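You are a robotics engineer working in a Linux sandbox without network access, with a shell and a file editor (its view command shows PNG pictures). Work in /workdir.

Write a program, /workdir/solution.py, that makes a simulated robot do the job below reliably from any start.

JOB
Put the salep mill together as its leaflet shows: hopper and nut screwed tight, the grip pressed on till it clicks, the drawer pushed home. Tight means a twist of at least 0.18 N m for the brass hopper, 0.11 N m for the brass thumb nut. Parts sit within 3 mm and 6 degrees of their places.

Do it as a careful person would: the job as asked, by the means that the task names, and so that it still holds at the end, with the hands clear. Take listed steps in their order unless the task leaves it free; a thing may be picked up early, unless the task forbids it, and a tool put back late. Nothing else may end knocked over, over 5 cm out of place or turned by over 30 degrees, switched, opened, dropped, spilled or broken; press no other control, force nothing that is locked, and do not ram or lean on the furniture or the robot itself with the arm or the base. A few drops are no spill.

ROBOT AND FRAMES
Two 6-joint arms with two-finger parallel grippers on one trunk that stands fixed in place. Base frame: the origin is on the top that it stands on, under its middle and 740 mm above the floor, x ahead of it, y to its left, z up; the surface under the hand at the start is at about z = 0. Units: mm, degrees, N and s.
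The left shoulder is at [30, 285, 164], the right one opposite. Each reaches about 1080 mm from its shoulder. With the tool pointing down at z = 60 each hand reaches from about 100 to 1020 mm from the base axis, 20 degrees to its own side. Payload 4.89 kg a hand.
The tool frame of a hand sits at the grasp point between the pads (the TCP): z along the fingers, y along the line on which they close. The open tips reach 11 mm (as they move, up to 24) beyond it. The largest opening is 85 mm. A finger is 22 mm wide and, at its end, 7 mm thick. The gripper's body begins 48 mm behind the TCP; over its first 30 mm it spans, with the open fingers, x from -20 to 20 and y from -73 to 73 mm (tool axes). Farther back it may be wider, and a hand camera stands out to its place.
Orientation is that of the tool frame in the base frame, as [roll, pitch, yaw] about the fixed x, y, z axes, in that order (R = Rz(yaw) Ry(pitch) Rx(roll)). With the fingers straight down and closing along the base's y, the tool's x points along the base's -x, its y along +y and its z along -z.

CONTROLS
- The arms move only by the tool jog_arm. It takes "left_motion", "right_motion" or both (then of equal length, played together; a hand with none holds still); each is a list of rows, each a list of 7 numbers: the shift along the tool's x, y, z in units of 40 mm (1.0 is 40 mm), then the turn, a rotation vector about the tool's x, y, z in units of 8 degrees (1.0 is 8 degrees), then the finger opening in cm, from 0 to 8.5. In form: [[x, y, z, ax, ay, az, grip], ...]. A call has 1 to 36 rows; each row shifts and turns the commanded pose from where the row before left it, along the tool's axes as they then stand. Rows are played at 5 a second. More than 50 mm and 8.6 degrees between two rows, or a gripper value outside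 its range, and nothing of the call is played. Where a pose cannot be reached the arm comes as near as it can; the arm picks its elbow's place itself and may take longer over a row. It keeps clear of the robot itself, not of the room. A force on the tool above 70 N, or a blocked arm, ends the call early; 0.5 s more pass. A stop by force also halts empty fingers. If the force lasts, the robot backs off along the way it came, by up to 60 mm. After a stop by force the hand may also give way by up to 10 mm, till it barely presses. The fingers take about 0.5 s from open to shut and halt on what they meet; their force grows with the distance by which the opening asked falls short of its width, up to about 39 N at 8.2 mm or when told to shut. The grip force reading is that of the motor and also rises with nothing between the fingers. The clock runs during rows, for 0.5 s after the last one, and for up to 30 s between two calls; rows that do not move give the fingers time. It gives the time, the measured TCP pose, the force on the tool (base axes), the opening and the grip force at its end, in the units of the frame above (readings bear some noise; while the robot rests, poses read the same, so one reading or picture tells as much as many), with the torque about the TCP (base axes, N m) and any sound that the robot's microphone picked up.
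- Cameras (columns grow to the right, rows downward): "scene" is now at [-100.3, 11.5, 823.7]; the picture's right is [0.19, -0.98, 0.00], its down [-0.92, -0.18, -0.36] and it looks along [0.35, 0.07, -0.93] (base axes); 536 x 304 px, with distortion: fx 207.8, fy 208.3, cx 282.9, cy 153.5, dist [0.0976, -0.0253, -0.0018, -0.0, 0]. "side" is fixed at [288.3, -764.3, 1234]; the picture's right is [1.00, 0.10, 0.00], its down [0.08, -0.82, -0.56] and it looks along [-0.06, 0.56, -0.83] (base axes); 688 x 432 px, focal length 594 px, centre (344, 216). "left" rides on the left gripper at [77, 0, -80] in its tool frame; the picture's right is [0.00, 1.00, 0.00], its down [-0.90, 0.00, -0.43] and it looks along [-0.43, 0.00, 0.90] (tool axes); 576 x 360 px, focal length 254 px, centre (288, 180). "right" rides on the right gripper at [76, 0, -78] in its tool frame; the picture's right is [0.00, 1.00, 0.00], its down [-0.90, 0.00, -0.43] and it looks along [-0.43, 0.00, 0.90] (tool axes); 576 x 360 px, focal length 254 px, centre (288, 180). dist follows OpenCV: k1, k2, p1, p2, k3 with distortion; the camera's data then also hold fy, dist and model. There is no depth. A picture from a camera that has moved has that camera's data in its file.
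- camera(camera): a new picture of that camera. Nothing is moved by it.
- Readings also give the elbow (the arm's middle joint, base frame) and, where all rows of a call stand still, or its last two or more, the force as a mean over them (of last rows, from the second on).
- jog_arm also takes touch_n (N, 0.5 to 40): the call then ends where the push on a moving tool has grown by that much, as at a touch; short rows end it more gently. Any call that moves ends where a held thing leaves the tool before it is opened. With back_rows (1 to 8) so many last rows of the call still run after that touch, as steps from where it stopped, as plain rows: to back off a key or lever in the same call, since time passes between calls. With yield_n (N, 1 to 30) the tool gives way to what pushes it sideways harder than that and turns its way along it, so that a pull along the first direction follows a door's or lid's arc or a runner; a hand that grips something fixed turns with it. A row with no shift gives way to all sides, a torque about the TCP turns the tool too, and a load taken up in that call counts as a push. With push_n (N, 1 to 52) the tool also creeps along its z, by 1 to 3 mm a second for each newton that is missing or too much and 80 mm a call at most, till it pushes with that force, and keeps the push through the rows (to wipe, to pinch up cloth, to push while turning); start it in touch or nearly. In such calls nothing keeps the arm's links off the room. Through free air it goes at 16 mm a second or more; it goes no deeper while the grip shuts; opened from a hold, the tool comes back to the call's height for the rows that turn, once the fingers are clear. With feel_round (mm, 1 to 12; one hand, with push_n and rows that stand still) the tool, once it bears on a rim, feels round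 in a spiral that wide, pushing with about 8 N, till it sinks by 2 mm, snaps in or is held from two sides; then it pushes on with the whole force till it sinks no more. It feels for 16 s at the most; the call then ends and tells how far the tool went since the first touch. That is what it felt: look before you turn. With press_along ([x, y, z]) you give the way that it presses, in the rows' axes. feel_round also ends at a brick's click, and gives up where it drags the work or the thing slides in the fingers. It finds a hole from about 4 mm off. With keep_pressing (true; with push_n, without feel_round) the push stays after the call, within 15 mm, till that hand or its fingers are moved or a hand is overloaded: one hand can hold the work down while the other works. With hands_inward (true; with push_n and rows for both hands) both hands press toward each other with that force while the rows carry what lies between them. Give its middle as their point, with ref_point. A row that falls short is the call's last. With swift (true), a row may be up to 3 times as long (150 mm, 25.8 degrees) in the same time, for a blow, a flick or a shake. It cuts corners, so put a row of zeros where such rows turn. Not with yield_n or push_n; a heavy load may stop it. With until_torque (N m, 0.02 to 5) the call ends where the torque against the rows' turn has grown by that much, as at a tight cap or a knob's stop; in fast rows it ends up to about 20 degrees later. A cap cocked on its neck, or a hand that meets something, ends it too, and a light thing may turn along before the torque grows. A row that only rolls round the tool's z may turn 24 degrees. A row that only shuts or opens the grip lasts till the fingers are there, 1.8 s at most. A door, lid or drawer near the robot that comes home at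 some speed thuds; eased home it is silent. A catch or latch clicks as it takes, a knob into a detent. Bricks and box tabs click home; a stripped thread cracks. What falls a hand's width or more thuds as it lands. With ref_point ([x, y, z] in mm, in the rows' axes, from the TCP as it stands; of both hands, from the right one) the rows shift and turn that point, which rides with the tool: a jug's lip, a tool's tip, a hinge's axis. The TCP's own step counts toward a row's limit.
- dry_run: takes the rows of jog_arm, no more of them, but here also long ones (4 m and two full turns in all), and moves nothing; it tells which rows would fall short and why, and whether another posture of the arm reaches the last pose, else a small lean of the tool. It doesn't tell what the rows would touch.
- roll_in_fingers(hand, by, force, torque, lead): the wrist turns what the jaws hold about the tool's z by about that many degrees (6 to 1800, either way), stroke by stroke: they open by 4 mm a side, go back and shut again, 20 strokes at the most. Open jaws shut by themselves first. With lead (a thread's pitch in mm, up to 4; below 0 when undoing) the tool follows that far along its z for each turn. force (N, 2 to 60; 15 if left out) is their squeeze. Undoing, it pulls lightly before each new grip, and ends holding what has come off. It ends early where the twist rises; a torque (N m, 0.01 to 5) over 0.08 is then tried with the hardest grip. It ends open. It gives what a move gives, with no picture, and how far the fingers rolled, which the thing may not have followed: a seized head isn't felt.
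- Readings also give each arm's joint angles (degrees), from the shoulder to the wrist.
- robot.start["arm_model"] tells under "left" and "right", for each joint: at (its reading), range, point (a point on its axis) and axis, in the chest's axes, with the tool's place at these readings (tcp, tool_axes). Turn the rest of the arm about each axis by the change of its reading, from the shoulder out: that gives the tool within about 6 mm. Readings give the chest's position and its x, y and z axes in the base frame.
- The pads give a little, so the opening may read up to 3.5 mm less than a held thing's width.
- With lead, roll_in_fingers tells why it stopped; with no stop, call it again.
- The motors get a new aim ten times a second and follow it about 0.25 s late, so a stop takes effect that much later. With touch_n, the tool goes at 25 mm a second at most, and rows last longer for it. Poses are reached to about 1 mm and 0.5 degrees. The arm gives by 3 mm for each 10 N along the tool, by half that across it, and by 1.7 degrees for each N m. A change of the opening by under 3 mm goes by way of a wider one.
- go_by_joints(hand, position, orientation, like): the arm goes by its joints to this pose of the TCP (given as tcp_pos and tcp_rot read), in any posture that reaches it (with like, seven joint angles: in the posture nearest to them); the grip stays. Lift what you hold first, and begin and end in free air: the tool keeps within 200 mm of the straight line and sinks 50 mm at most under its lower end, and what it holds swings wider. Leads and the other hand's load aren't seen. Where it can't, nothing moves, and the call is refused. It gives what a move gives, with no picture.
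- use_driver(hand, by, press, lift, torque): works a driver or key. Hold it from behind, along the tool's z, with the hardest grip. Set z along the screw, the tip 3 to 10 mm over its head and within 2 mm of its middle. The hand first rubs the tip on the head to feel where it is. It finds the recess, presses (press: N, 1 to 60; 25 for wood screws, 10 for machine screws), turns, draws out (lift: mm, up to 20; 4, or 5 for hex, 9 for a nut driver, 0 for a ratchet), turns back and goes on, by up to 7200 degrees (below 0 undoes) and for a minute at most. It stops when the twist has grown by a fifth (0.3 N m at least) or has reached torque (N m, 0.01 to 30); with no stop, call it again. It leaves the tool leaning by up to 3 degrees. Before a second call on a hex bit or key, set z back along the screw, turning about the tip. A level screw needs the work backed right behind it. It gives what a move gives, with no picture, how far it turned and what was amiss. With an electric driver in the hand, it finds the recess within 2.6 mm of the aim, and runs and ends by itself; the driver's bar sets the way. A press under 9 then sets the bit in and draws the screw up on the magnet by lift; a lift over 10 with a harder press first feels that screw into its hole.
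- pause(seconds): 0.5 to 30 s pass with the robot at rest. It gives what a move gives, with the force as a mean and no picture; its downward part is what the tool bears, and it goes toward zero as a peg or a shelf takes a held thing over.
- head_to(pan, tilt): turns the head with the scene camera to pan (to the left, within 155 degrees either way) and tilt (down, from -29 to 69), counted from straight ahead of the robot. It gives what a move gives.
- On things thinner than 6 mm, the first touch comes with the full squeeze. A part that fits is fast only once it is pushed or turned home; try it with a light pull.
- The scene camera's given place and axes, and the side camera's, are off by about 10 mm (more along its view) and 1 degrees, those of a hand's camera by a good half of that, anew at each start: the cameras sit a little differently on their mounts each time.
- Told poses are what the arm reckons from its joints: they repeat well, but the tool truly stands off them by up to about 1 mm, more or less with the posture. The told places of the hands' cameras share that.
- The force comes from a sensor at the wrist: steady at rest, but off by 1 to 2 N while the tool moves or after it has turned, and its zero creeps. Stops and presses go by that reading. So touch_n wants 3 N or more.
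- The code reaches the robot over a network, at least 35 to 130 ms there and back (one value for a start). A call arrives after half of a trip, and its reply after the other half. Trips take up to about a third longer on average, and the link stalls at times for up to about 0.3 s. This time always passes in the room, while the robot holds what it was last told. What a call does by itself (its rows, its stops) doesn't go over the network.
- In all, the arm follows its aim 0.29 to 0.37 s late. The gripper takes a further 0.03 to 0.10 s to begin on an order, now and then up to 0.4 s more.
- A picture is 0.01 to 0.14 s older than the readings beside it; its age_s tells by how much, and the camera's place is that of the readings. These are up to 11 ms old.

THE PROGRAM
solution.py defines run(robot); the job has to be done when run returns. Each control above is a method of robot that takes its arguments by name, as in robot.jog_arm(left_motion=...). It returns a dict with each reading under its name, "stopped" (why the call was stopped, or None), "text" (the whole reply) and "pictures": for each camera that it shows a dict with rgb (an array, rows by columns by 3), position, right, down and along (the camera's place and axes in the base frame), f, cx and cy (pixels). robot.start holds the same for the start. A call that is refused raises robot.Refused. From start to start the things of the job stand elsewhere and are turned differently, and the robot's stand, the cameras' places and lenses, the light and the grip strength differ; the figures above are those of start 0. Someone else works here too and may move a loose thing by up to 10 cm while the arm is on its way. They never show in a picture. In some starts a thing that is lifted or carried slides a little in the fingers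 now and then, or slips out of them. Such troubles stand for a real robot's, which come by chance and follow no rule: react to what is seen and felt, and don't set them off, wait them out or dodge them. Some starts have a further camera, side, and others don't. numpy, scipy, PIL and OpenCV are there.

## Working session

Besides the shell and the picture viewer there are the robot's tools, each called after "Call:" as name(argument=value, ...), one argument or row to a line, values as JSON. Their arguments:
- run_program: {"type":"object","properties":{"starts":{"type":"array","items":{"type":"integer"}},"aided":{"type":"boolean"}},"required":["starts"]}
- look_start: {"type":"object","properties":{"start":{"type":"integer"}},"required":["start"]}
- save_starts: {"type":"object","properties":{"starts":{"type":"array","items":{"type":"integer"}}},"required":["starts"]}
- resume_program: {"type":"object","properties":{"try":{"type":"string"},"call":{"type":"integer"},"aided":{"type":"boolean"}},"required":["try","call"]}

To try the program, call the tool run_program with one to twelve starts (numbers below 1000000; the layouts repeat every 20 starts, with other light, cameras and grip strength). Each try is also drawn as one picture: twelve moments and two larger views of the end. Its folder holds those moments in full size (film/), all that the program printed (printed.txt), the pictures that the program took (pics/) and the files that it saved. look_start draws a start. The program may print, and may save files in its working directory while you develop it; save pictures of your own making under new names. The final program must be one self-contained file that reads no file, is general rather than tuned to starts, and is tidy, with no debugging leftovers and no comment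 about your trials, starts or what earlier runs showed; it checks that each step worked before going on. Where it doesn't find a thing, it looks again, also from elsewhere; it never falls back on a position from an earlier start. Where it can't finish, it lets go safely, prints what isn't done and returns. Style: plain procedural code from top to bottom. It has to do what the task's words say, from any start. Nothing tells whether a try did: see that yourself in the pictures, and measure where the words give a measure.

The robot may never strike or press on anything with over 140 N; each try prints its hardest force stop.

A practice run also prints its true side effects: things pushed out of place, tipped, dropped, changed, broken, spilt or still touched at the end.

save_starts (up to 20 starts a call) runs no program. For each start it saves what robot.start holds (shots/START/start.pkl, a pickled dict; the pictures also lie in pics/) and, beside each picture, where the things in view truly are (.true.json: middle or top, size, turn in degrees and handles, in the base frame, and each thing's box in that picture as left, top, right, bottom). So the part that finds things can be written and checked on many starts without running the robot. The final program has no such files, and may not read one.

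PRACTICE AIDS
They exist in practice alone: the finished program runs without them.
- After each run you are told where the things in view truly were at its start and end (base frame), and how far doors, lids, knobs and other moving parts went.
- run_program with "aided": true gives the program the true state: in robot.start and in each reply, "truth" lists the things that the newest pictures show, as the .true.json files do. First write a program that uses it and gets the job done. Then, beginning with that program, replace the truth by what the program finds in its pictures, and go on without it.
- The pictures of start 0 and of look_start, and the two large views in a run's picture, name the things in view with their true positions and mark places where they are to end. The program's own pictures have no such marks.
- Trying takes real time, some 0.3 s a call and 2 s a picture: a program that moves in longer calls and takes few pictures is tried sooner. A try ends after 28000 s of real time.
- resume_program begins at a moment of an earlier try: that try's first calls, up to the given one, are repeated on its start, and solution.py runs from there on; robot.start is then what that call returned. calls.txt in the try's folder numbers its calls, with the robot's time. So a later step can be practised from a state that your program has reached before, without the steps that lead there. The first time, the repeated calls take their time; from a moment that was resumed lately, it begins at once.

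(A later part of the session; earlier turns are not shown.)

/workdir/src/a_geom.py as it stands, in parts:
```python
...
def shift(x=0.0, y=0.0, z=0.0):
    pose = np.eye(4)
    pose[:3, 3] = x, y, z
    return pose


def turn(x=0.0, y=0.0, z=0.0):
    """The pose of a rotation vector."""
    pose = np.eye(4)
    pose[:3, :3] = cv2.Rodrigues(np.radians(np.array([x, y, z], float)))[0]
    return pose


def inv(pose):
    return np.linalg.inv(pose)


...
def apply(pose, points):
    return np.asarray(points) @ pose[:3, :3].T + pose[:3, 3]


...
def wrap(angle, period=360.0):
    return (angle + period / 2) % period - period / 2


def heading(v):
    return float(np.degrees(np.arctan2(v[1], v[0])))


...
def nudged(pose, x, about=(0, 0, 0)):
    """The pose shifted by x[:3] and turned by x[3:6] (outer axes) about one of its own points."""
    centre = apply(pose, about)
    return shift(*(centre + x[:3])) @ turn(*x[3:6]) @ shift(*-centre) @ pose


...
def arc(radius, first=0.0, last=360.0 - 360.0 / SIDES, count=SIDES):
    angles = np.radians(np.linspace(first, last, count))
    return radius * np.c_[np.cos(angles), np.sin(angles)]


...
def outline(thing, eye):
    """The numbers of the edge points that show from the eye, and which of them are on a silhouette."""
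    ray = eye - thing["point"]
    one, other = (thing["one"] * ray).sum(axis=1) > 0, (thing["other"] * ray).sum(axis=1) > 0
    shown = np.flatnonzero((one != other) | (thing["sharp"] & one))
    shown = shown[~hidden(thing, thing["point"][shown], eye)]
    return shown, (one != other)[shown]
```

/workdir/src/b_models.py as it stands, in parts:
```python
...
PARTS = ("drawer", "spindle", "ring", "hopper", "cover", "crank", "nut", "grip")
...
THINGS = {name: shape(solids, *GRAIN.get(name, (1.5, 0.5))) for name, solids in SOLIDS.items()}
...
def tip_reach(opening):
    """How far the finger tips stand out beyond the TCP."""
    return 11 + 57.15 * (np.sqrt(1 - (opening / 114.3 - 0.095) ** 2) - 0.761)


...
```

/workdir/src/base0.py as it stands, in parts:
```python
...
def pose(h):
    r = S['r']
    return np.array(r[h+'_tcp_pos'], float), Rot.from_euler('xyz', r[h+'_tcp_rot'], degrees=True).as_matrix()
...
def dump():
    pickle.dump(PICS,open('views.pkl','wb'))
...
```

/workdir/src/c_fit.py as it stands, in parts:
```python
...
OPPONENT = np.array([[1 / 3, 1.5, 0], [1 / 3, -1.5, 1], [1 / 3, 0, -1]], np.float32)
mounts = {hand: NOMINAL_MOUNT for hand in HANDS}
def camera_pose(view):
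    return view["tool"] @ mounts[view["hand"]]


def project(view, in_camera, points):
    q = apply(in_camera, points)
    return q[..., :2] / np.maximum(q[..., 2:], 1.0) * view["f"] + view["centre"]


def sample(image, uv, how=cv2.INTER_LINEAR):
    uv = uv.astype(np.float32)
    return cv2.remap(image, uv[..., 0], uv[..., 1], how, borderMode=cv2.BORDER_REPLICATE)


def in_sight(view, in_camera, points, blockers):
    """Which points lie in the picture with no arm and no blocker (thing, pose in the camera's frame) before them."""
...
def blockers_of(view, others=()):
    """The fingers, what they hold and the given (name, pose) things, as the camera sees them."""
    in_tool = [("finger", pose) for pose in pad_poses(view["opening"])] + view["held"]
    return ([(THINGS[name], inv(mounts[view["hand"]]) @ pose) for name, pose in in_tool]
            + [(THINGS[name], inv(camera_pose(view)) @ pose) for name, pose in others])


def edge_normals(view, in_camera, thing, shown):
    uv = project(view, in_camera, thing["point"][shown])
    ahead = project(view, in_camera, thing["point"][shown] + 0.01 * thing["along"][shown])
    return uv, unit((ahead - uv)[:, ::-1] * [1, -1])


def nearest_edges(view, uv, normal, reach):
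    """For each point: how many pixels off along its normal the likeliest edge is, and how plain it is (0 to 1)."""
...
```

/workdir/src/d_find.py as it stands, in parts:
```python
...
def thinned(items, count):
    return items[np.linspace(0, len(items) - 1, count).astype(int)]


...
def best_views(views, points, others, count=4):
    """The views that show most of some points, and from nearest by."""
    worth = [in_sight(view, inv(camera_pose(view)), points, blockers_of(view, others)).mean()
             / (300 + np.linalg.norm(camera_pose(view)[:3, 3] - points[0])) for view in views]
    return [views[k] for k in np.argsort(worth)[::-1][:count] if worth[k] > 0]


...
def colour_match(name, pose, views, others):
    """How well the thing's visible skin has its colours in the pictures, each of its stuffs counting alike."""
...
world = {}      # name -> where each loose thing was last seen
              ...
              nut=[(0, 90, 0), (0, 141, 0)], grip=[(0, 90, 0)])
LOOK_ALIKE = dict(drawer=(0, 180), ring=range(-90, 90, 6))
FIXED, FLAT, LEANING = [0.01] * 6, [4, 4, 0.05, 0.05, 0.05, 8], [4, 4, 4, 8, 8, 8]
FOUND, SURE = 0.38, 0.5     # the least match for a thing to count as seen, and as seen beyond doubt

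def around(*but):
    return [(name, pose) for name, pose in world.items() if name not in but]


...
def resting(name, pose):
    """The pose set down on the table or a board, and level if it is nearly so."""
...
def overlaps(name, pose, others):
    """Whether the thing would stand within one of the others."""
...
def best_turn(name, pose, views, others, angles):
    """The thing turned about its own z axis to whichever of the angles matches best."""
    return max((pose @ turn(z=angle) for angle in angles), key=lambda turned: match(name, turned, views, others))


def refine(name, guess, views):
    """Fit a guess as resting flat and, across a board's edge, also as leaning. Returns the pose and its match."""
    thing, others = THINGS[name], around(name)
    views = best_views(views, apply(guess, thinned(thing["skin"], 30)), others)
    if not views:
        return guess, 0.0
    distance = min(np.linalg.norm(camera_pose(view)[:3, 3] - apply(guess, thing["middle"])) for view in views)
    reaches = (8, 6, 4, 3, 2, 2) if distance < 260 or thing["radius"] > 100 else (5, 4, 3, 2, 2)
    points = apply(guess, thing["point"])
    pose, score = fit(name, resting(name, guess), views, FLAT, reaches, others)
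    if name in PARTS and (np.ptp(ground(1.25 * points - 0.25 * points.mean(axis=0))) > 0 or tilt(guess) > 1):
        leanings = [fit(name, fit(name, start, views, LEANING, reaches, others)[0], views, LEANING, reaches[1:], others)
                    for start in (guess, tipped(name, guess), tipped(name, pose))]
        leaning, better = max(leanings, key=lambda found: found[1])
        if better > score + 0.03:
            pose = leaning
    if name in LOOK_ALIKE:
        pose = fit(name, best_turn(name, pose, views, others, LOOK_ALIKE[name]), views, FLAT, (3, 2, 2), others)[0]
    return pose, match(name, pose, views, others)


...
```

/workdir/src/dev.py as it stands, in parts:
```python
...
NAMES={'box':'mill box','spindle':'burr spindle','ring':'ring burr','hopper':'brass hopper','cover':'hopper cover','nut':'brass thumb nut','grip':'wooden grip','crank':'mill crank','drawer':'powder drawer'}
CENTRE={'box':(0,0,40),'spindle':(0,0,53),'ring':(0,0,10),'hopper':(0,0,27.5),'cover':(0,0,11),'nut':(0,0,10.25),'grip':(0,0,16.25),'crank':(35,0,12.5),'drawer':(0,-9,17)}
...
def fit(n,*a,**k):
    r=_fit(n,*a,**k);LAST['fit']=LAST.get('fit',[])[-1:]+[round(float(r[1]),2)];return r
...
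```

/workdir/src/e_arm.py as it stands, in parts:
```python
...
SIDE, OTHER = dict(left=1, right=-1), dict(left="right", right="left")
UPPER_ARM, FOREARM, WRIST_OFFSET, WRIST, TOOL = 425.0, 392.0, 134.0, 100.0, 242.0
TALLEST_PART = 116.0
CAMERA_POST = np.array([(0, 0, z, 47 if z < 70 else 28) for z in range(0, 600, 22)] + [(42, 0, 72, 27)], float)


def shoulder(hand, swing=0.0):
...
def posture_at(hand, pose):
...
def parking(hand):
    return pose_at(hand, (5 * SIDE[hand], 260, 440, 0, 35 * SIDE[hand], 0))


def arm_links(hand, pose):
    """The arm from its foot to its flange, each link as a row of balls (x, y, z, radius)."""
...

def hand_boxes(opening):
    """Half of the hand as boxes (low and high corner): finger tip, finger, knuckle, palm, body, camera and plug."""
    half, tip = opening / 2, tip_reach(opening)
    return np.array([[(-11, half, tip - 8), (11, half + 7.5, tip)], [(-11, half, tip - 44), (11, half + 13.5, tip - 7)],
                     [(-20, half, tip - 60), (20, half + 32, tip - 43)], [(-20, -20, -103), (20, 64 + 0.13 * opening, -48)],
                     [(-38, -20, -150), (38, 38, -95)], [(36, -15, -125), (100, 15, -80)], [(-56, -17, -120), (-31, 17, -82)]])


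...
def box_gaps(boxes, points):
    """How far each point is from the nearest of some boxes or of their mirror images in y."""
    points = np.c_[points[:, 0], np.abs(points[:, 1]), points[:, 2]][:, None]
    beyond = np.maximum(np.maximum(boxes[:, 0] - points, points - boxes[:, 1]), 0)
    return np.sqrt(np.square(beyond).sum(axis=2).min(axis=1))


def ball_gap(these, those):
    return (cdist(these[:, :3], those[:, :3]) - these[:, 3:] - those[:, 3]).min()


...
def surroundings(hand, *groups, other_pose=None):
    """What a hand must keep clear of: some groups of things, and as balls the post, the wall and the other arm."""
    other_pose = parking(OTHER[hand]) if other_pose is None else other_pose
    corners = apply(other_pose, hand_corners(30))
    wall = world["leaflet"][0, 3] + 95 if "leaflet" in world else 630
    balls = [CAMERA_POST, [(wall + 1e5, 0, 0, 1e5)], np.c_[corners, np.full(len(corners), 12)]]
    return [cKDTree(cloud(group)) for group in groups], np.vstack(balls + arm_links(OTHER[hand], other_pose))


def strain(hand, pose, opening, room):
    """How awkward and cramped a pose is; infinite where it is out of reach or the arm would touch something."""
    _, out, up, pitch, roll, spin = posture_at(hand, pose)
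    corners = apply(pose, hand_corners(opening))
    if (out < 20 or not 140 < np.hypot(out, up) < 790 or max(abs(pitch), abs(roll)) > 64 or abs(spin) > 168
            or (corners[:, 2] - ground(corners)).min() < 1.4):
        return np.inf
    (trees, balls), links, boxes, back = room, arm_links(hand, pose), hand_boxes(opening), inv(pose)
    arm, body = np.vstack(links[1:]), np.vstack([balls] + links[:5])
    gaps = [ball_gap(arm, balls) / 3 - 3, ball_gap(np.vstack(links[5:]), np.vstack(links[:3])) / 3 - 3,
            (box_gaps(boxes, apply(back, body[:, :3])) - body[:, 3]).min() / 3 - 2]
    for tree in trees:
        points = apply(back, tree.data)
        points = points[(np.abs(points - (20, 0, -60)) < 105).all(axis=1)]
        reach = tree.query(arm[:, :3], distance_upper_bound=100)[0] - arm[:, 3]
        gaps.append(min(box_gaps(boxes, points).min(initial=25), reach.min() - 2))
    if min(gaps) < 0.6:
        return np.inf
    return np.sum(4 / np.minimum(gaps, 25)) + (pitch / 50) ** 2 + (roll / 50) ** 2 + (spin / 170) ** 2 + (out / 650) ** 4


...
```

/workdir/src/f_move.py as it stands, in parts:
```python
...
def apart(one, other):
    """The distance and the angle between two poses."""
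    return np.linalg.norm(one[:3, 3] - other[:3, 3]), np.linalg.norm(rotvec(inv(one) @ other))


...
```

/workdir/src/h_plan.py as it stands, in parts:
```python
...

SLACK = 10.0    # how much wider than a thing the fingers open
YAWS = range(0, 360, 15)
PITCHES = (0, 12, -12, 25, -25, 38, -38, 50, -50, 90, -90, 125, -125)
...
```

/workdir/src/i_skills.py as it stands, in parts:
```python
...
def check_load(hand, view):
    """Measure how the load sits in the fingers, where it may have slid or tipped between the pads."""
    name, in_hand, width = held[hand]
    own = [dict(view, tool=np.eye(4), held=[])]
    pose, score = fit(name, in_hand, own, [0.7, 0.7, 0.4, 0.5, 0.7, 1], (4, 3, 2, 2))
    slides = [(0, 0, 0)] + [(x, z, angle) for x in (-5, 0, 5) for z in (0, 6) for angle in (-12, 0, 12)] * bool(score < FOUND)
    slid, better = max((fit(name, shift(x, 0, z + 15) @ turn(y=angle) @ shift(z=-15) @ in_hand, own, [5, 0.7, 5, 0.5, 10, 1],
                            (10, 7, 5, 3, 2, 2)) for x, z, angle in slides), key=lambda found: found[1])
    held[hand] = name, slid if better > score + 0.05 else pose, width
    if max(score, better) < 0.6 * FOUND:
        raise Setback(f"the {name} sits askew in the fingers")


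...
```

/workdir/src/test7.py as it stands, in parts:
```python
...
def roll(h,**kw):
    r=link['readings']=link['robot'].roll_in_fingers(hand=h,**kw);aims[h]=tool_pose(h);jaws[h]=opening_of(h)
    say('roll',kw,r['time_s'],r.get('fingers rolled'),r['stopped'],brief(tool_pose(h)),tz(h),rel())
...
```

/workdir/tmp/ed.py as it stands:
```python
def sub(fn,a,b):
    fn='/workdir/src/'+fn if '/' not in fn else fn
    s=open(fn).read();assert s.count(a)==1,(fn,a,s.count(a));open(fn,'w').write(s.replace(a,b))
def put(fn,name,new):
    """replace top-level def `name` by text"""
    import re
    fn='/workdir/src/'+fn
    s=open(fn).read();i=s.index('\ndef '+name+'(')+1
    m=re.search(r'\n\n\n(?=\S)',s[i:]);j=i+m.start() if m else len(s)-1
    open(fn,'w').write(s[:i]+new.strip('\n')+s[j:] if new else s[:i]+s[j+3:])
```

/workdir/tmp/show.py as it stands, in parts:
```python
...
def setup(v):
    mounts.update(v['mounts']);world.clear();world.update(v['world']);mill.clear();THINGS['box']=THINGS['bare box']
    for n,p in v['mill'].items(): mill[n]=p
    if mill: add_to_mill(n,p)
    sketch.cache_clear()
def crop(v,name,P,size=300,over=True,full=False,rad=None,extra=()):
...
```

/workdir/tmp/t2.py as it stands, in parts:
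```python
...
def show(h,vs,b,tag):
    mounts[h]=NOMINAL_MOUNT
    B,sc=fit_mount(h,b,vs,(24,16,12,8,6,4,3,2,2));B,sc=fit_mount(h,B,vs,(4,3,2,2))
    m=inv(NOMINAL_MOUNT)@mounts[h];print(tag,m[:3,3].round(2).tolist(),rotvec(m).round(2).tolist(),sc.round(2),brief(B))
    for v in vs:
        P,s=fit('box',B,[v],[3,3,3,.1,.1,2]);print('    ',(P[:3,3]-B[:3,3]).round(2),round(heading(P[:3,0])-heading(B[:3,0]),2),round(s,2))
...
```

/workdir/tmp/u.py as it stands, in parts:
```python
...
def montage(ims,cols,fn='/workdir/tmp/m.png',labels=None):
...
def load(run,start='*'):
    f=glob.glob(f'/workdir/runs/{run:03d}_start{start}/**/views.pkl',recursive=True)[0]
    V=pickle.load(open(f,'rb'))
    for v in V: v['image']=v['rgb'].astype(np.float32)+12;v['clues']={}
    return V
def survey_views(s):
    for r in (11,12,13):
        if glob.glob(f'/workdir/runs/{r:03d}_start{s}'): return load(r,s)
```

View /workdir/tmp/m.png

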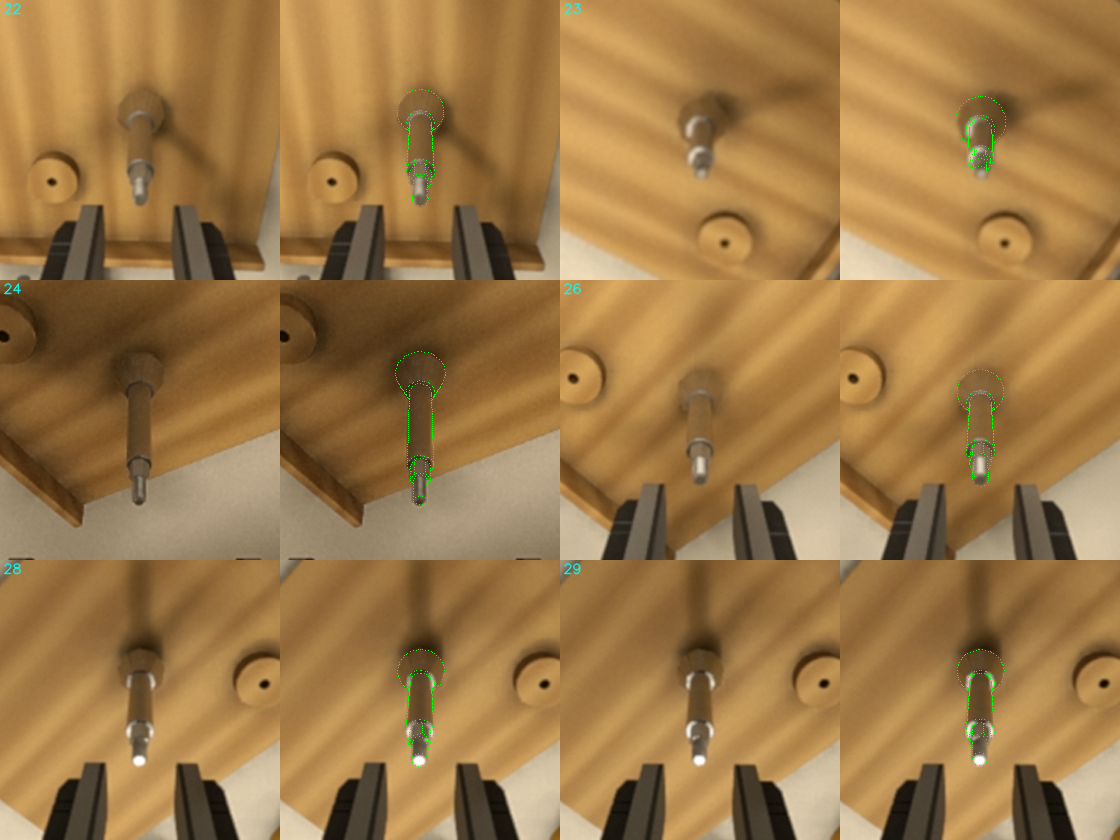

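```bash
cd /workdir && export OMP_NUM_THREADS=1 OPENBLAS_NUM_THREADS=1; cat > tmp/lug.py <<'E'
exec(open('/workdir/tmp/show.py').read())
def lug_votes(pose, views, others, mode):
    dots = np.array([np.c_[arc(r, 0, 357, 120), np.full(120, z)] for r, z in ((21, 9.6), (22.6, 9.6), (15, 20), (26.5,9.6))])
    votes = np.zeros(120)
    for view in views:
        in_camera = inv(camera_pose(view)) @ pose
        shown = in_sight(view, in_camera, dots[:2].reshape(-1, 3), blockers_of(view, others + [("ring", pose)])).reshape(2, -1)
        tones = np.log(sample(view["image"], project(view, in_camera, dots))) @ OPPONENT
        alike = 1/(1+np.square((tones - np.median(tones[2], axis=0)) / mode[0]).sum(axis=2))
        alike = alike[:2] - mode[1]*alike[3]
        (lug, count), (near, total) = ([ndimage.uniform_filter1d(x.sum(axis=0) * 1.0, size, mode="wrap") for x in (alike * shown, shown)] for size in (7, 21))
        votes += lug - count * near / (total + 1e-6)
    return votes.reshape(2, -1).sum(axis=0)
cases=[]
for s in range(20):
    V=survey_views(s);M=pickle.load(open('/workdir/tmp/mounts.pkl','rb'))[s];W=pickle.load(open(f'/workdir/tmp/world{s}.pkl','rb'))
    for v in V: v.setdefault('arms',np.array([[0,0,-500,1.]]));v.setdefault('held',[]);del v['rgb']
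    mounts.update(M);O=[(n,p) for n,p in W.items() if n!='ring' and p is not None]
    cases.append((f's{s}',M,W['ring'],best_views(V,apply(W['ring'],thinned(THINGS['ring']['skin'],30)),O),O,V[0]['truth']['ring burr']))
for s in (0,3,9):
    V=load(15,s)
    for i,v in enumerate(V):
        if 'ring' in v['world'] and 'spindle' in v['mill'] and v['by'][-1]=='take':
            cases.append((f'{s}/{i}',v['mounts'],v['world']['ring'],[v],[(n,p) for n,p in v['world'].items() if n!='ring'],v['truth']['ring burr']))
for mode in [([.5,.1,.15],0),([.3,.1,.15],0),([.3,.1,.15],.5),([.3,.15,.25],.5),([.2,.15,.25],.5),([.3,.15,.25],1)]:
    E=[];Mg=[]
    for l,M,P,V,O,t in cases:
        mounts.update(M);vt=lug_votes(P,V,O,mode);k=vt.argmax()
        e=wrap(heading((P@turn(z=3*k))[:,0])-t['yaw'],180);E.append(e);far=np.abs(wrap(np.arange(60)-k,60))>6;Mg.append(vt[k]-vt[far].max())
    E=np.array(E);print(mode,'rms',np.sqrt(np.mean(E[abs(E)<10]**2)).round(1),[(c[0],int(e),round(m,2)) for c,e,m in zip(cases,E,Mg) if abs(e)>5],np.percentile(Mg,[0,10,50]).round(2))
E
python tmp/lug.py
```

```text
([0.5, 0.1, 0.15], 0) rms 1.9 [('s2', -43, np.float64(0.44)), ('s5', -38, np.float64(0.11)), ('s9', -39, np.float64(0.16)), ('s10', -20, np.float64(0.04)), ('3/29', 5, np.float64(0.14)), ('3/30', -54, np.float64(0.0)), ('3/34', 57, np.float64(0.0)), ('3/35', 18, np.float64(0.02)), ('3/36', 21, np.float64(0.13)), ('3/40', -12, np.float64(0.03)), ('3/41', -38, np.float64(0.18)), ('9/42', -20, np.float64(0.09))] [0.   0.02 0.55]
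([0.3, 0.1, 0.15], 0) rms 2.2 [('s2', -43, np.float64(0.46)), ('s3', -39, np.float64(0.04)), ('s9', -42, np.float64(0.2)), ('s10', -23, np.float64(0.19)), ('s11', -39, np.float64(0.07)), ('s17', -38, np.float64(0.32)), ('3/29', 5, np.float64(0.17)), ('3/30', -54, np.float64(0.03)), ('3/32', 85, np.float64(0.07)), ('3/34', 60, np.float64(0.06)), ('3/36', 21, np.float64(0.2)), ('3/40', -9, np.float64(0.07)), ('3/41', -35, np.float64(0.31)), ('9/35', 57, np.float64(0.03)), ('9/36', -19, np.float64(0.15)), ('9/41', 55, np.float64(0.01)), ('9/42', -20, np.float64(0.04))] [0.01 0.04 0.46]
([0.3, 0.1, 0.15], 0.5) rms 1.9 [('s2', 34, np.float64(0.09)), ('s3', 35, np.float64(0.03)), ('s9', 5, np.float64(0.16)), ('s10', -23, np.float64(0.42)), ('s11', 50, np.float64(0.04)), ('s17', -38, np.float64(0.21)), ('3/29', 5, np.float64(0.19)), ('3/32', 85, np.float64(0.01)), ('3/34', -65, np.float64(0.0)), ('3/36', 21, np.float64(0.17)), ('3/40', -12, np.float64(0.16)), ('3/41', -38, np.float64(0.09)), ('9/35', 63, np.float64(0.03)), ('9/36', -61, np.float64(0.13)), ('9/41', 67, np.float64(0.02)), ('9/42', -23, np.float64(0.03))] [0.   0.03 0.46]
([0.3, 0.15, 0.25], 0.5) rms 2.4 [('s2', 37, np.float64(0.19)), ('s3', 35, np.float64(0.03)), ('s6', -65, np.float64(0.09)), ('s9', 5, np.float64(0.36)), ('s10', -23, np.float64(0.52)), ('s11', 50, np.float64(0.05)), ('s17', -41, np.float64(0.42)), ('3/29', 5, np.float64(0.2)), ('3/32', 85, np.float64(0.01)), ('3/34', -56, np.float64(0.01)), ('3/36', 21, np.float64(0.19)), ('3/40', -9, np.float64(0.16)), ('3/41', -38, np.float64(0.1)), ('9/35', 63, np.float64(0.07)), ('9/36', -61, np.float64(0.12)), ('9/41', 67, np.float64(0.01)), ('9/42', -61, np.float64(0.05))] [0.01 0.05 0.49]
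([0.2, 0.15, 0.25], 0.5) rms 1.8 [('s2', 37, np.float64(0.3)), ('s3', -33, np.float64(0.09)), ('s6', -62, np.float64(0.4)), ('s10', -23, np.float64(0.91)), ('s11', -54, np.float64(0.13)), ('s17', -41, np.float64(0.54)), ('3/29', 5, np.float64(0.2)), ('3/30', 74, np.float64(0.12)), ('3/32', 19, np.float64(0.02)), ('3/34', 15, np.float64(0.03)), ('3/36', 21, np.float64(0.22)), ('3/40', -6, np.float64(0.22)), ('3/41', -38, np.float64(0.15)), ('9/35', 63, np.float64(0.08)), ('9/36', -55, np.float64(0.17)), ('9/41', 61, np.float64(0.01)), ('9/42', -61, np.float64(0.04))] [0.01 0.09 0.44]
([0.3, 0.15, 0.25], 1) rms 2.0 [('s2', 37, np.float64(0.23)), ('s3', 35, np.float64(0.01)), ('s6', -62, np.float64(0.49)), ('s9', 5, np.float64(0.16)), ('s10', -23, np.float64(0.72)), ('s11', -54, np.float64(0.12)), ('s17', -41, np.float64(0.02)), ('3/29', 5, np.float64(0.2)), ('3/32', 13, np.float64(0.06)), ('3/34', 12, np.float64(0.06)), ('3/36', 21, np.float64(0.16)), ('3/40', -12, np.float64(0.23)), ('3/41', 30, np.float64(0.0)), ('9/35', 69, np.float64(0.04)), ('9/36', -61, np.float64(0.11)), ('9/39', -68, np.float64(0.05)), ('9/41', -65, np.float64(0.08)), ('9/42', -64, np.float64(0.13))] [0.   0.06 0.49]
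```

```bash
cd /workdir && export OMP_NUM_THREADS=1 OPENBLAS_NUM_THREADS=1; python - <<'E'
s=open('/workdir/tmp/lug.py').read();exec(s[:s.index('for mode in')])
pickle.dump(cases,open('/workdir/tmp/lugcases.pkl','wb'))
ims=[];L=[]
for l,M,P,V,O,t in cases:
    if l in '3/29 3/30 3/32 3/34 3/36 3/40 3/41 9/35 9/36 9/39 9/41 9/42'.split():
        mounts.update(M);P=shift(*P[:3,3])@turn(z=t['yaw']);ims+=[crop(V[0],'ring',P,190,False),crop(V[0],'ring',P,190)];L+=[l,'']
montage(ims,6,labels=L)
E
```

```text
(no output)
```

View /workdir/tmp/m.png

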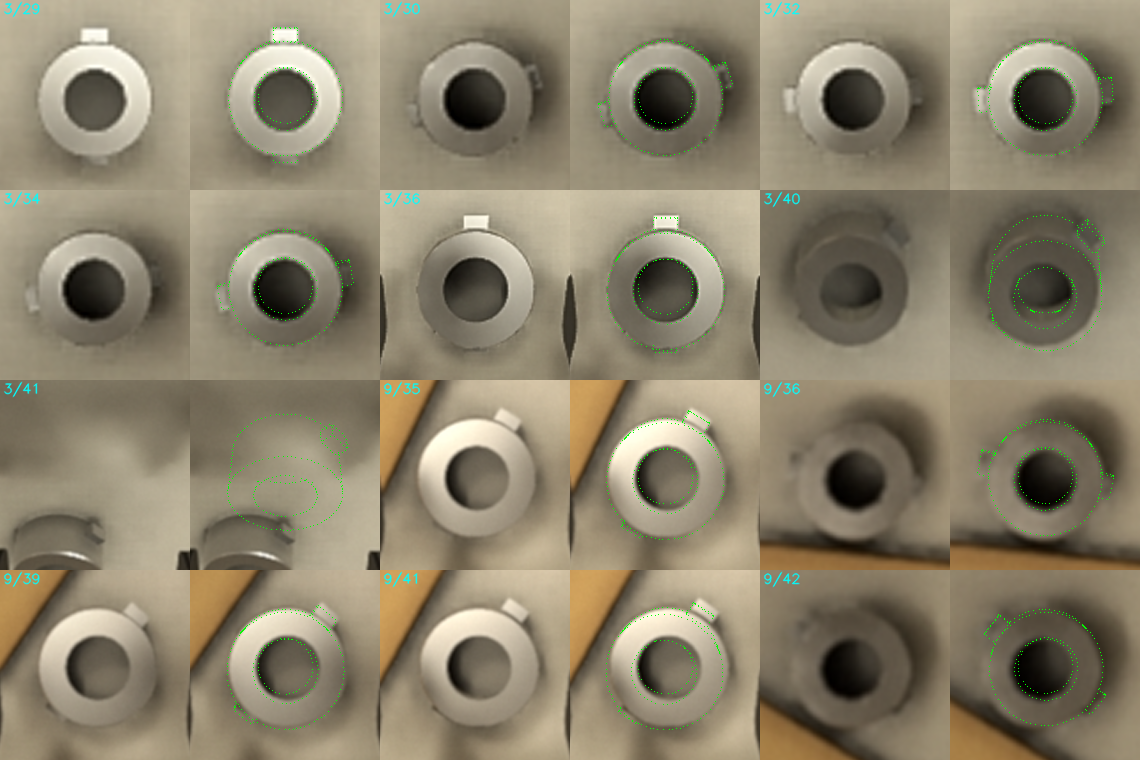

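```bash
cd /workdir && export OMP_NUM_THREADS=1 OPENBLAS_NUM_THREADS=1; cat > tmp/lug2.py <<'E'
exec(open('/workdir/tmp/show.py').read())
cases=[c for c in pickle.load(open('/workdir/tmp/lugcases.pkl','rb')) if c[0] not in('3/41','3/40')]
def lug_votes(pose, views, others, mode):
    dots = np.array([np.c_[arc(r, 0, 358, 180), np.full(180, 9.6)] for r in (21, 22, 23, 25.5)])
    votes = np.zeros(180)
    for view in views:
        in_camera = inv(camera_pose(view)) @ pose
        shown = in_sight(view, in_camera, dots[0], blockers_of(view, others + [("ring", pose)]))
        tones = np.log(sample(view["image"], project(view, in_camera, dots), cv2.INTER_CUBIC)) @ OPPONENT
        band = tones[:3].mean(axis=0)
        side = np.linalg.norm(np.roll(band, 1, axis=0) - np.roll(band, -1, axis=0), axis=1) * ndimage.minimum_filter1d(shown, 3, mode="wrap")
        end = ndimage.uniform_filter1d(np.linalg.norm(tones[2] - tones[3], axis=1), 9, mode="wrap")
        a,b=np.roll(side,mode[1]),np.roll(side,-mode[1])
        sm=ndimage.uniform_filter1d(band,5,axis=0,mode='wrap')
        l,r=np.roll(sm,3,axis=0)-np.roll(sm,8,axis=0),np.roll(sm,-3,axis=0)-np.roll(sm,-8,axis=0)
        vis=ndimage.minimum_filter1d(shown,15,mode='wrap')
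        votes += [np.sqrt(a*b),np.cbrt(a*b*end),a+b,np.sqrt(np.maximum((l*r).sum(axis=1),0))*vis,np.linalg.norm(l+r,axis=1)*vis][mode[0]]
    return ndimage.gaussian_filter1d(votes.reshape(2, -1).sum(axis=0),1,mode='wrap')
def lug2(pose,views,others,mode):
    th=THINGS['ring'];votes=np.zeros(90)
    for view in views:
        B=blockers_of(view,others)
        for k in range(90):
            C=inv(camera_pose(view))@pose@turn(z=2*k);s=outline(th,inv(C)[:3,3])[0];s=s[np.hypot(*th['point'][s,:2].T)>20.3]
            if len(s)<1: continue
            s=s[in_sight(view,C,th['point'][s],B)]
            if len(s)<1: continue
            o,p=nearest_edges(view,*edge_normals(view,C,th,s),2);votes[k]+=np.sum(p*np.exp(-(o/.9)**2)-mode[1])
    return ndimage.gaussian_filter1d(votes,1,mode='wrap')
for mode in [(0,5),(0,6),(1,5),(1,6),(2,5),(3,0),(4,0),(9,.15)]:
    E=[];Mg=[]
    for l,M,P,V,O,t in cases:
        mounts.update(M);P=fit('ring',P,V,FLAT,(3,2,2),O)[0];vt=(lug_votes if mode[0]<9 else lug2)(P,V,O,mode);k=vt.argmax()
        e=wrap(heading((P@turn(z=2*k))[:,0])-t['yaw'],180);E.append(e);far=np.abs(wrap(np.arange(90)-k,90))>9;Mg.append(vt[k]/vt[far].max())
    E=np.array(E);print(mode,'rms',np.sqrt(np.mean(E[abs(E)<10]**2)).round(1),[(c[0],int(e),round(float(m),2)) for c,e,m in zip(cases,E,Mg) if abs(e)>5],np.percentile(Mg,[0,10,50]).round(2))
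E
python tmp/lug2.py
```

```text
(0, 5) rms 0.8 [('s8', -48, nan), ('0/32', 24, 1.19)] [nan nan nan]
(0, 6) rms 1.5 [('s8', -50, nan), ('9/42', -9, 1.12)] [nan nan nan]
(1, 5) rms 0.9 [('s8', -48, nan)] [nan nan nan]
(1, 6) rms 0.7 [('s8', -50, nan)] [nan nan nan]
(2, 5) rms 1.0 [('s1', 24, 1.03), ('s8', -48, nan), ('0/32', 24, 1.01)] [nan nan nan]
(3, 0) rms 1.4 [('s2', -5, 1.06), ('9/36', -17, 1.35), ('9/42', -39, 1.55)] [nan nan nan]
(4, 0) rms 0.9 [('0/32', 22, 1.18), ('9/36', 24, 1.12), ('9/42', -23, 1.1)] [nan nan nan]
(9, 0.15) rms 0.6 [('9/41', -67, 1.6)] [1.28 1.62 2.18]/workdir/tmp/lug2.py:9: RuntimeWarning: invalid value encountered in log
  tones = np.log(sample(view["image"], project(view, in_camera, dots), cv2.INTER_CUBIC)) @ OPPONENT
```

```bash
cd /workdir && export OMP_NUM_THREADS=1 OPENBLAS_NUM_THREADS=1; grep -h -o "row [0-9]*: the arm would[^]]*" runs/015_start0/calls.txt | head -3; sed -n '40p;48p' runs/015_start0/calls.txt | cut -c1-600; python - <<'E'
exec(open('/workdir/tmp/show.py').read())
def P(p,r):
    T=shift(*p);T[:3,:3]=Rotation.from_euler('xyz',r,degrees=True).as_matrix();return T
for h,T in (('right',P([196.2, 239.1, 136.8],[176.7, 4.7, 27.0])),('left',P([196.2, 239.6, 65.0],[-174.6, -5.0, -153.3]))):
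    L=arm_links(h,T);O=arm_links(OTHER[h],parking(OTHER[h]));B=hand_boxes(67)
    print(h,posture_at(h,T).round())
    print(np.array([[ball_gap(a,b) for b in O+[CAMERA_POST]] for a in L]).round())
    print('hand-own',[round((box_gaps(B,apply(inv(T),b[:,:3]))-b[:,3]).min()) for b in L[:5]],'hand-other',[round((box_gaps(B,apply(inv(T),b[:,:3]))-b[:,3]).min()) for b in O])
    print(np.array([[ball_gap(a,b) for b in L[:3]] for a in L[4:]]).round())
E
```

```text
40 111.0 s jog_arm
48 129.1 s jog_arm
right [ 67. 584. 224.   6.   0. 140.]
[[700. 549. 577. 669. 815. 778. 778. 822. 307.]
 [658. 514. 538. 615. 758. 785. 785. 830. 271.]
 [565. 437. 332. 318. 480. 471. 471. 536.  83.]
 [557. 439. 321. 306. 469. 458. 458. 504.  73.]
 [326. 236. 220. 305. 294. 201. 201. 231. 148.]
 [237. 151.  92. 196. 235. 198. 198. 230. 165.]
 [199. 149.  89. 196. 171. 157. 157. 190. 165.]
 [139.  73.  67. 215. 174. 160. 160. 193. 253.]]
hand-own [540, 541, 413, 408, 113] hand-other [81, 17, 23, 291, 292, 290, 290, 273]
[[309. 317.  37.]
 [509. 517. 291.]
 [523. 517. 291.]
 [585. 580. 388.]]
left [ -6.  60. 143.   1.  -7.  33.]
[[700. 549. 577. 669. 815. 778. 778. 822. 307.]
 [549. 398. 427. 544. 682. 668. 668. 718. 173.]
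 [578. 427. 456. 490. 644. 687. 687. 740. 201.]
 [714. 597. 499. 484. 636. 750. 750. 826. 306.]
 [732. 583. 597. 609. 769. 717. 717. 756. 350.]
 [600. 452. 463. 515. 660. 605. 605. 652. 225.]
 [600. 452. 463. 515. 658. 566. 566. 601. 225.]
 [581. 431. 460. 539. 661. 569. 569. 604. 256.]]
hand-own [73, 12, 31, 395, 122] hand-other [542, 392, 421, 553, 681, 614, 614, 643]
[[ 39.  47.  37.]
 [ 40.  47.  42.]
 [ 89.  47.  42.]
 [108.  62.  68.]]
```

```bash
cd /workdir && export OMP_NUM_THREADS=1 OPENBLAS_NUM_THREADS=1; cp -r src /tmp/src_bak1; python - <<'E'
exec(open('/workdir/tmp/ed.py').read())
# (a) lugs
sub('d_find.py','''LOOK_ALIKE = dict(drawer=(0, 180), ring=range(-90, 90, 6))
''','')
sub('d_find.py','''FOUND, SURE = 0.38, 0.5     # the least match for a thing to count as seen, and as seen beyond doubt''',
'''STILL, FOUND, SURE = 0.23, 0.38, 0.5    # the least match for a thing where it is expected, elsewhere, and beyond doubt''')
sub('d_find.py','''def refine(name, guess, views):''','''def by_lugs(pose, views, others):
    """The ring turned to where the pictures show the two sides and the end of its lugs."""
    dots, votes = np.array([np.c_[arc(r, 0, 358, 180), np.full(180, 9.6)] for r in (21, 22, 23, 25.5)]), np.zeros(180)
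    for view in views:
        in_camera = inv(camera_pose(view)) @ pose
        shown = ndimage.minimum_filter1d(in_sight(view, in_camera, dots[0], blockers_of(view, others + [("ring", pose)])), 3, mode="wrap")
        tones = np.log(np.maximum(sample(view["image"], project(view, in_camera, dots), cv2.INTER_CUBIC), 12)) @ OPPONENT
        side = shown * np.linalg.norm((np.roll(tones, 1, axis=1) - np.roll(tones, -1, axis=1))[:3].mean(axis=0), axis=1)
        end = ndimage.uniform_filter1d(np.linalg.norm(tones[2] - tones[3], axis=1), 9, mode="wrap")
        votes += np.cbrt(np.roll(side, 6) * np.roll(side, -6) * end)
    votes = ndimage.gaussian_filter1d(votes[:90] + votes[90:], 1, mode="wrap")
    return pose @ turn(z=2 * np.argmax(votes * (1 + 0.3 * (np.abs(wrap(np.arange(90), 90)) < 4))))


def refine(name, guess, views):''')
sub('d_find.py','''    if name in LOOK_ALIKE:
        pose = fit(name, best_turn(name, pose, views, others, LOOK_ALIKE[name]), views, FLAT, (3, 2, 2), others)[0]
''','''    if name in ("ring", "drawer"):
        turned = by_lugs(pose, views, others) if name == "ring" else best_turn(name, pose, views, others, (0, 180))
        pose = fit(name, turned, views, FLAT, (3, 2, 2), others)[0]
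''')
# (c),(g)
sub('e_arm.py','''np.vstack(balls + arm_links(OTHER[hand], other_pose))''','''np.vstack(balls + [link + MARGIN for link in arm_links(OTHER[hand], other_pose)])''')
sub('e_arm.py','''TALLEST_PART = 116.0
''','''TALLEST_PART = 116.0
SLACK = 10.0                            # how much wider than a thing the fingers open
MARGIN = np.array([0, 0, 0, 14.0])      # how much farther the robot keeps from itself
''')
sub('h_plan.py','''SLACK = 10.0    # how much wider than a thing the fingers open
''','')
sub('e_arm.py','''np.vstack([balls] + links[:5])''','''np.vstack([balls, np.vstack(links[:5]) + MARGIN])''')
sub('e_arm.py','''def hand_boxes(opening):
    """Half of the hand as boxes (low and high corner): finger tip, finger, knuckle, palm, body, camera and plug."""
    half, tip = opening / 2, tip_reach(opening)
    return np.array([[(-11, half, tip - 8), (11, half + 7.5, tip)], [(-11, half, tip - 44), (11, half + 13.5, tip - 7)],
                     [(-20, half, tip - 60), (20, half + 32, tip - 43)],''','''def hand_boxes(opening, closing=0.0):
    """Half of the hand as boxes (low and high corner): finger tip, finger, knuckle, palm, body, camera and plug."""
    half, inner, tip, end = opening / 2, (opening - closing) / 2, tip_reach(opening), tip_reach(max(opening - closing, 0))
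    return np.array([[(-11, inner, tip - 8), (11, half + 7.5, end)], [(-11, inner, tip - 44), (11, half + 13.5, tip - 7)],
                     [(-20, inner, tip - 60), (20, half + 32, tip - 43)],''')
sub('e_arm.py','''    """What a hand must keep clear of: some groups of things, and as balls the post, the wall and the other arm."""''',
'''    """What a hand must keep clear of: things, those that it shuts on, and as balls the post, the wall and the other arm."""''')
sub('e_arm.py','''    for tree in trees:''','''    for tree, fingers in zip(trees, (hand_boxes(opening, SLACK), boxes)):''')
sub('e_arm.py','''min(box_gaps(boxes, points).min(initial=25)''','''min(box_gaps(fingers, points).min(initial=25)''')
E
grep -n '0.6 \* FOUND' src/[a-k]_*.py | cut -c1-80; sed -i 's/0\.6 \* FOUND/STILL/' src/i_skills.py
cat > tmp/still.py <<'E'
# scores of true and false "still there" hypotheses
exec(open('/workdir/tmp/show.py').read())
rng=np.random.default_rng(0);R={}
for rs in sys.argv[1:]:
    r,s=rs.split('/');V=load(int(r),s)
    for i,v in enumerate(V):
        if len(v['world'])<5 or len(v['truth'])<9: continue
        setup(v)
        for n,P in list(world.items()):
            if n not in PARTS+('box',) or np.linalg.norm(apply(P,CENTRE[n])-v['truth'][NAMES[n]]['centre'])>3: continue
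            if np.linalg.norm(P[:2,3]-v['tool'][:2,3])>(170 if n=='box' else 110): continue
            for fake in (0,1,1):
                Q=P
                if fake:
                    a=rng.uniform(0,6.3);d=rng.uniform(25,90);Q=resting(n,nudged(P,np.array([d*np.cos(a),d*np.sin(a),0,0,0,rng.uniform(-10,10)])))
                    if overlaps(n,Q,around(n)): continue
                C=inv(camera_pose(v))@Q;th=THINGS[n];o=outline(th,inv(C)[:3,3])[0];vis=in_sight(v,C,th['point'][o],blockers_of(v,around(n))).mean()
                if vis<.05: continue
                p,sc=refine(n,Q,[v]);R.setdefault((n,fake),[]).append((vis,sc,fit(n,p,[v],FIXED,(2,),around(n))[1],colour_match(n,p,[v],around(n)),apart(p,Q)[0],int(s),i))
        v['clues']={};v['image']=None
pickle.dump(R,open('/workdir/tmp/still.pkl','wb'))
for k in sorted(R):
    a=np.array(R[k]);a=a[a[:,0]>.25];q=[100,95,50] if k[1] else [0,5,50]
    if len(a): print(k,len(a),*[np.percentile(a[:,j],q).round(2) for j in (1,2,3)])
E
time python tmp/still.py 15/0 15/3 15/6 15/9
```

```text
src/i_skills.py:49:    if max(score, better) < 0.6 * FOUND:
src/i_skills.py:207:    if score < 0.6 * FOUND:
src/i_skills.py:287:    if score < 0.6 * FOUND or np.hypot(*off[:2, 3]) > 3 or o
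src/i_skills.py:338:    if score < 0.6 * FOUND or apart(pose, SEATS[name])[0] > 
src/i_skills.py:357:    if score < 0.6 * FOUND:
('box', 0) 46 [0.34 0.41 0.61] [0.38 0.41 0.62] [0.37 0.4  0.6 ]
('box', 1) 89 [0.22 0.18 0.11] [0.32 0.25 0.16] [0.53 0.4  0.24]
('crank', 0) 4 [0.69 0.7  0.72] [0.69 0.7  0.72] [0.75 0.75 0.84]
('crank', 1) 3 [0.1  0.09 0.07] [0.11 0.11 0.08] [0.44 0.44 0.43]
('drawer', 0) 18 [0.33 0.38 0.56] [0.47 0.47 0.6 ] [0.25 0.33 0.47]
('drawer', 1) 36 [0.33 0.22 0.11] [0.37 0.27 0.15] [0.96 0.52 0.21]
('grip', 0) 10 [0.51 0.54 0.64] [0.56 0.64 0.76] [0.34 0.35 0.4 ]
('grip', 1) 15 [0.2  0.17 0.05] [0.38 0.34 0.1 ] [0.03 0.02 0.  ]
('hopper', 0) 6 [0.71 0.72 0.77] [0.71 0.72 0.77] [0.59 0.6  0.77]
('hopper', 1) 10 [0.23 0.23 0.14] [0.27 0.26 0.19] [0.51 0.5  0.28]
('ring', 0) 31 [0.49 0.51 0.57] [0.49 0.51 0.71] [0.24 0.26 0.5 ]
('ring', 1) 57 [0.28 0.18 0.09] [0.34 0.23 0.11] [0.94 0.87 0.4 ]
('spindle', 0) 19 [0.23 0.34 0.54] [0.23 0.34 0.62] [0.33 0.34 0.64]
('spindle', 1) 31 [0.17 0.16 0.07] [0.21 0.21 0.09] [0.95 0.85 0.14]
real	1m11.693s
user	1m11.073s
sys	0m0.588s
```

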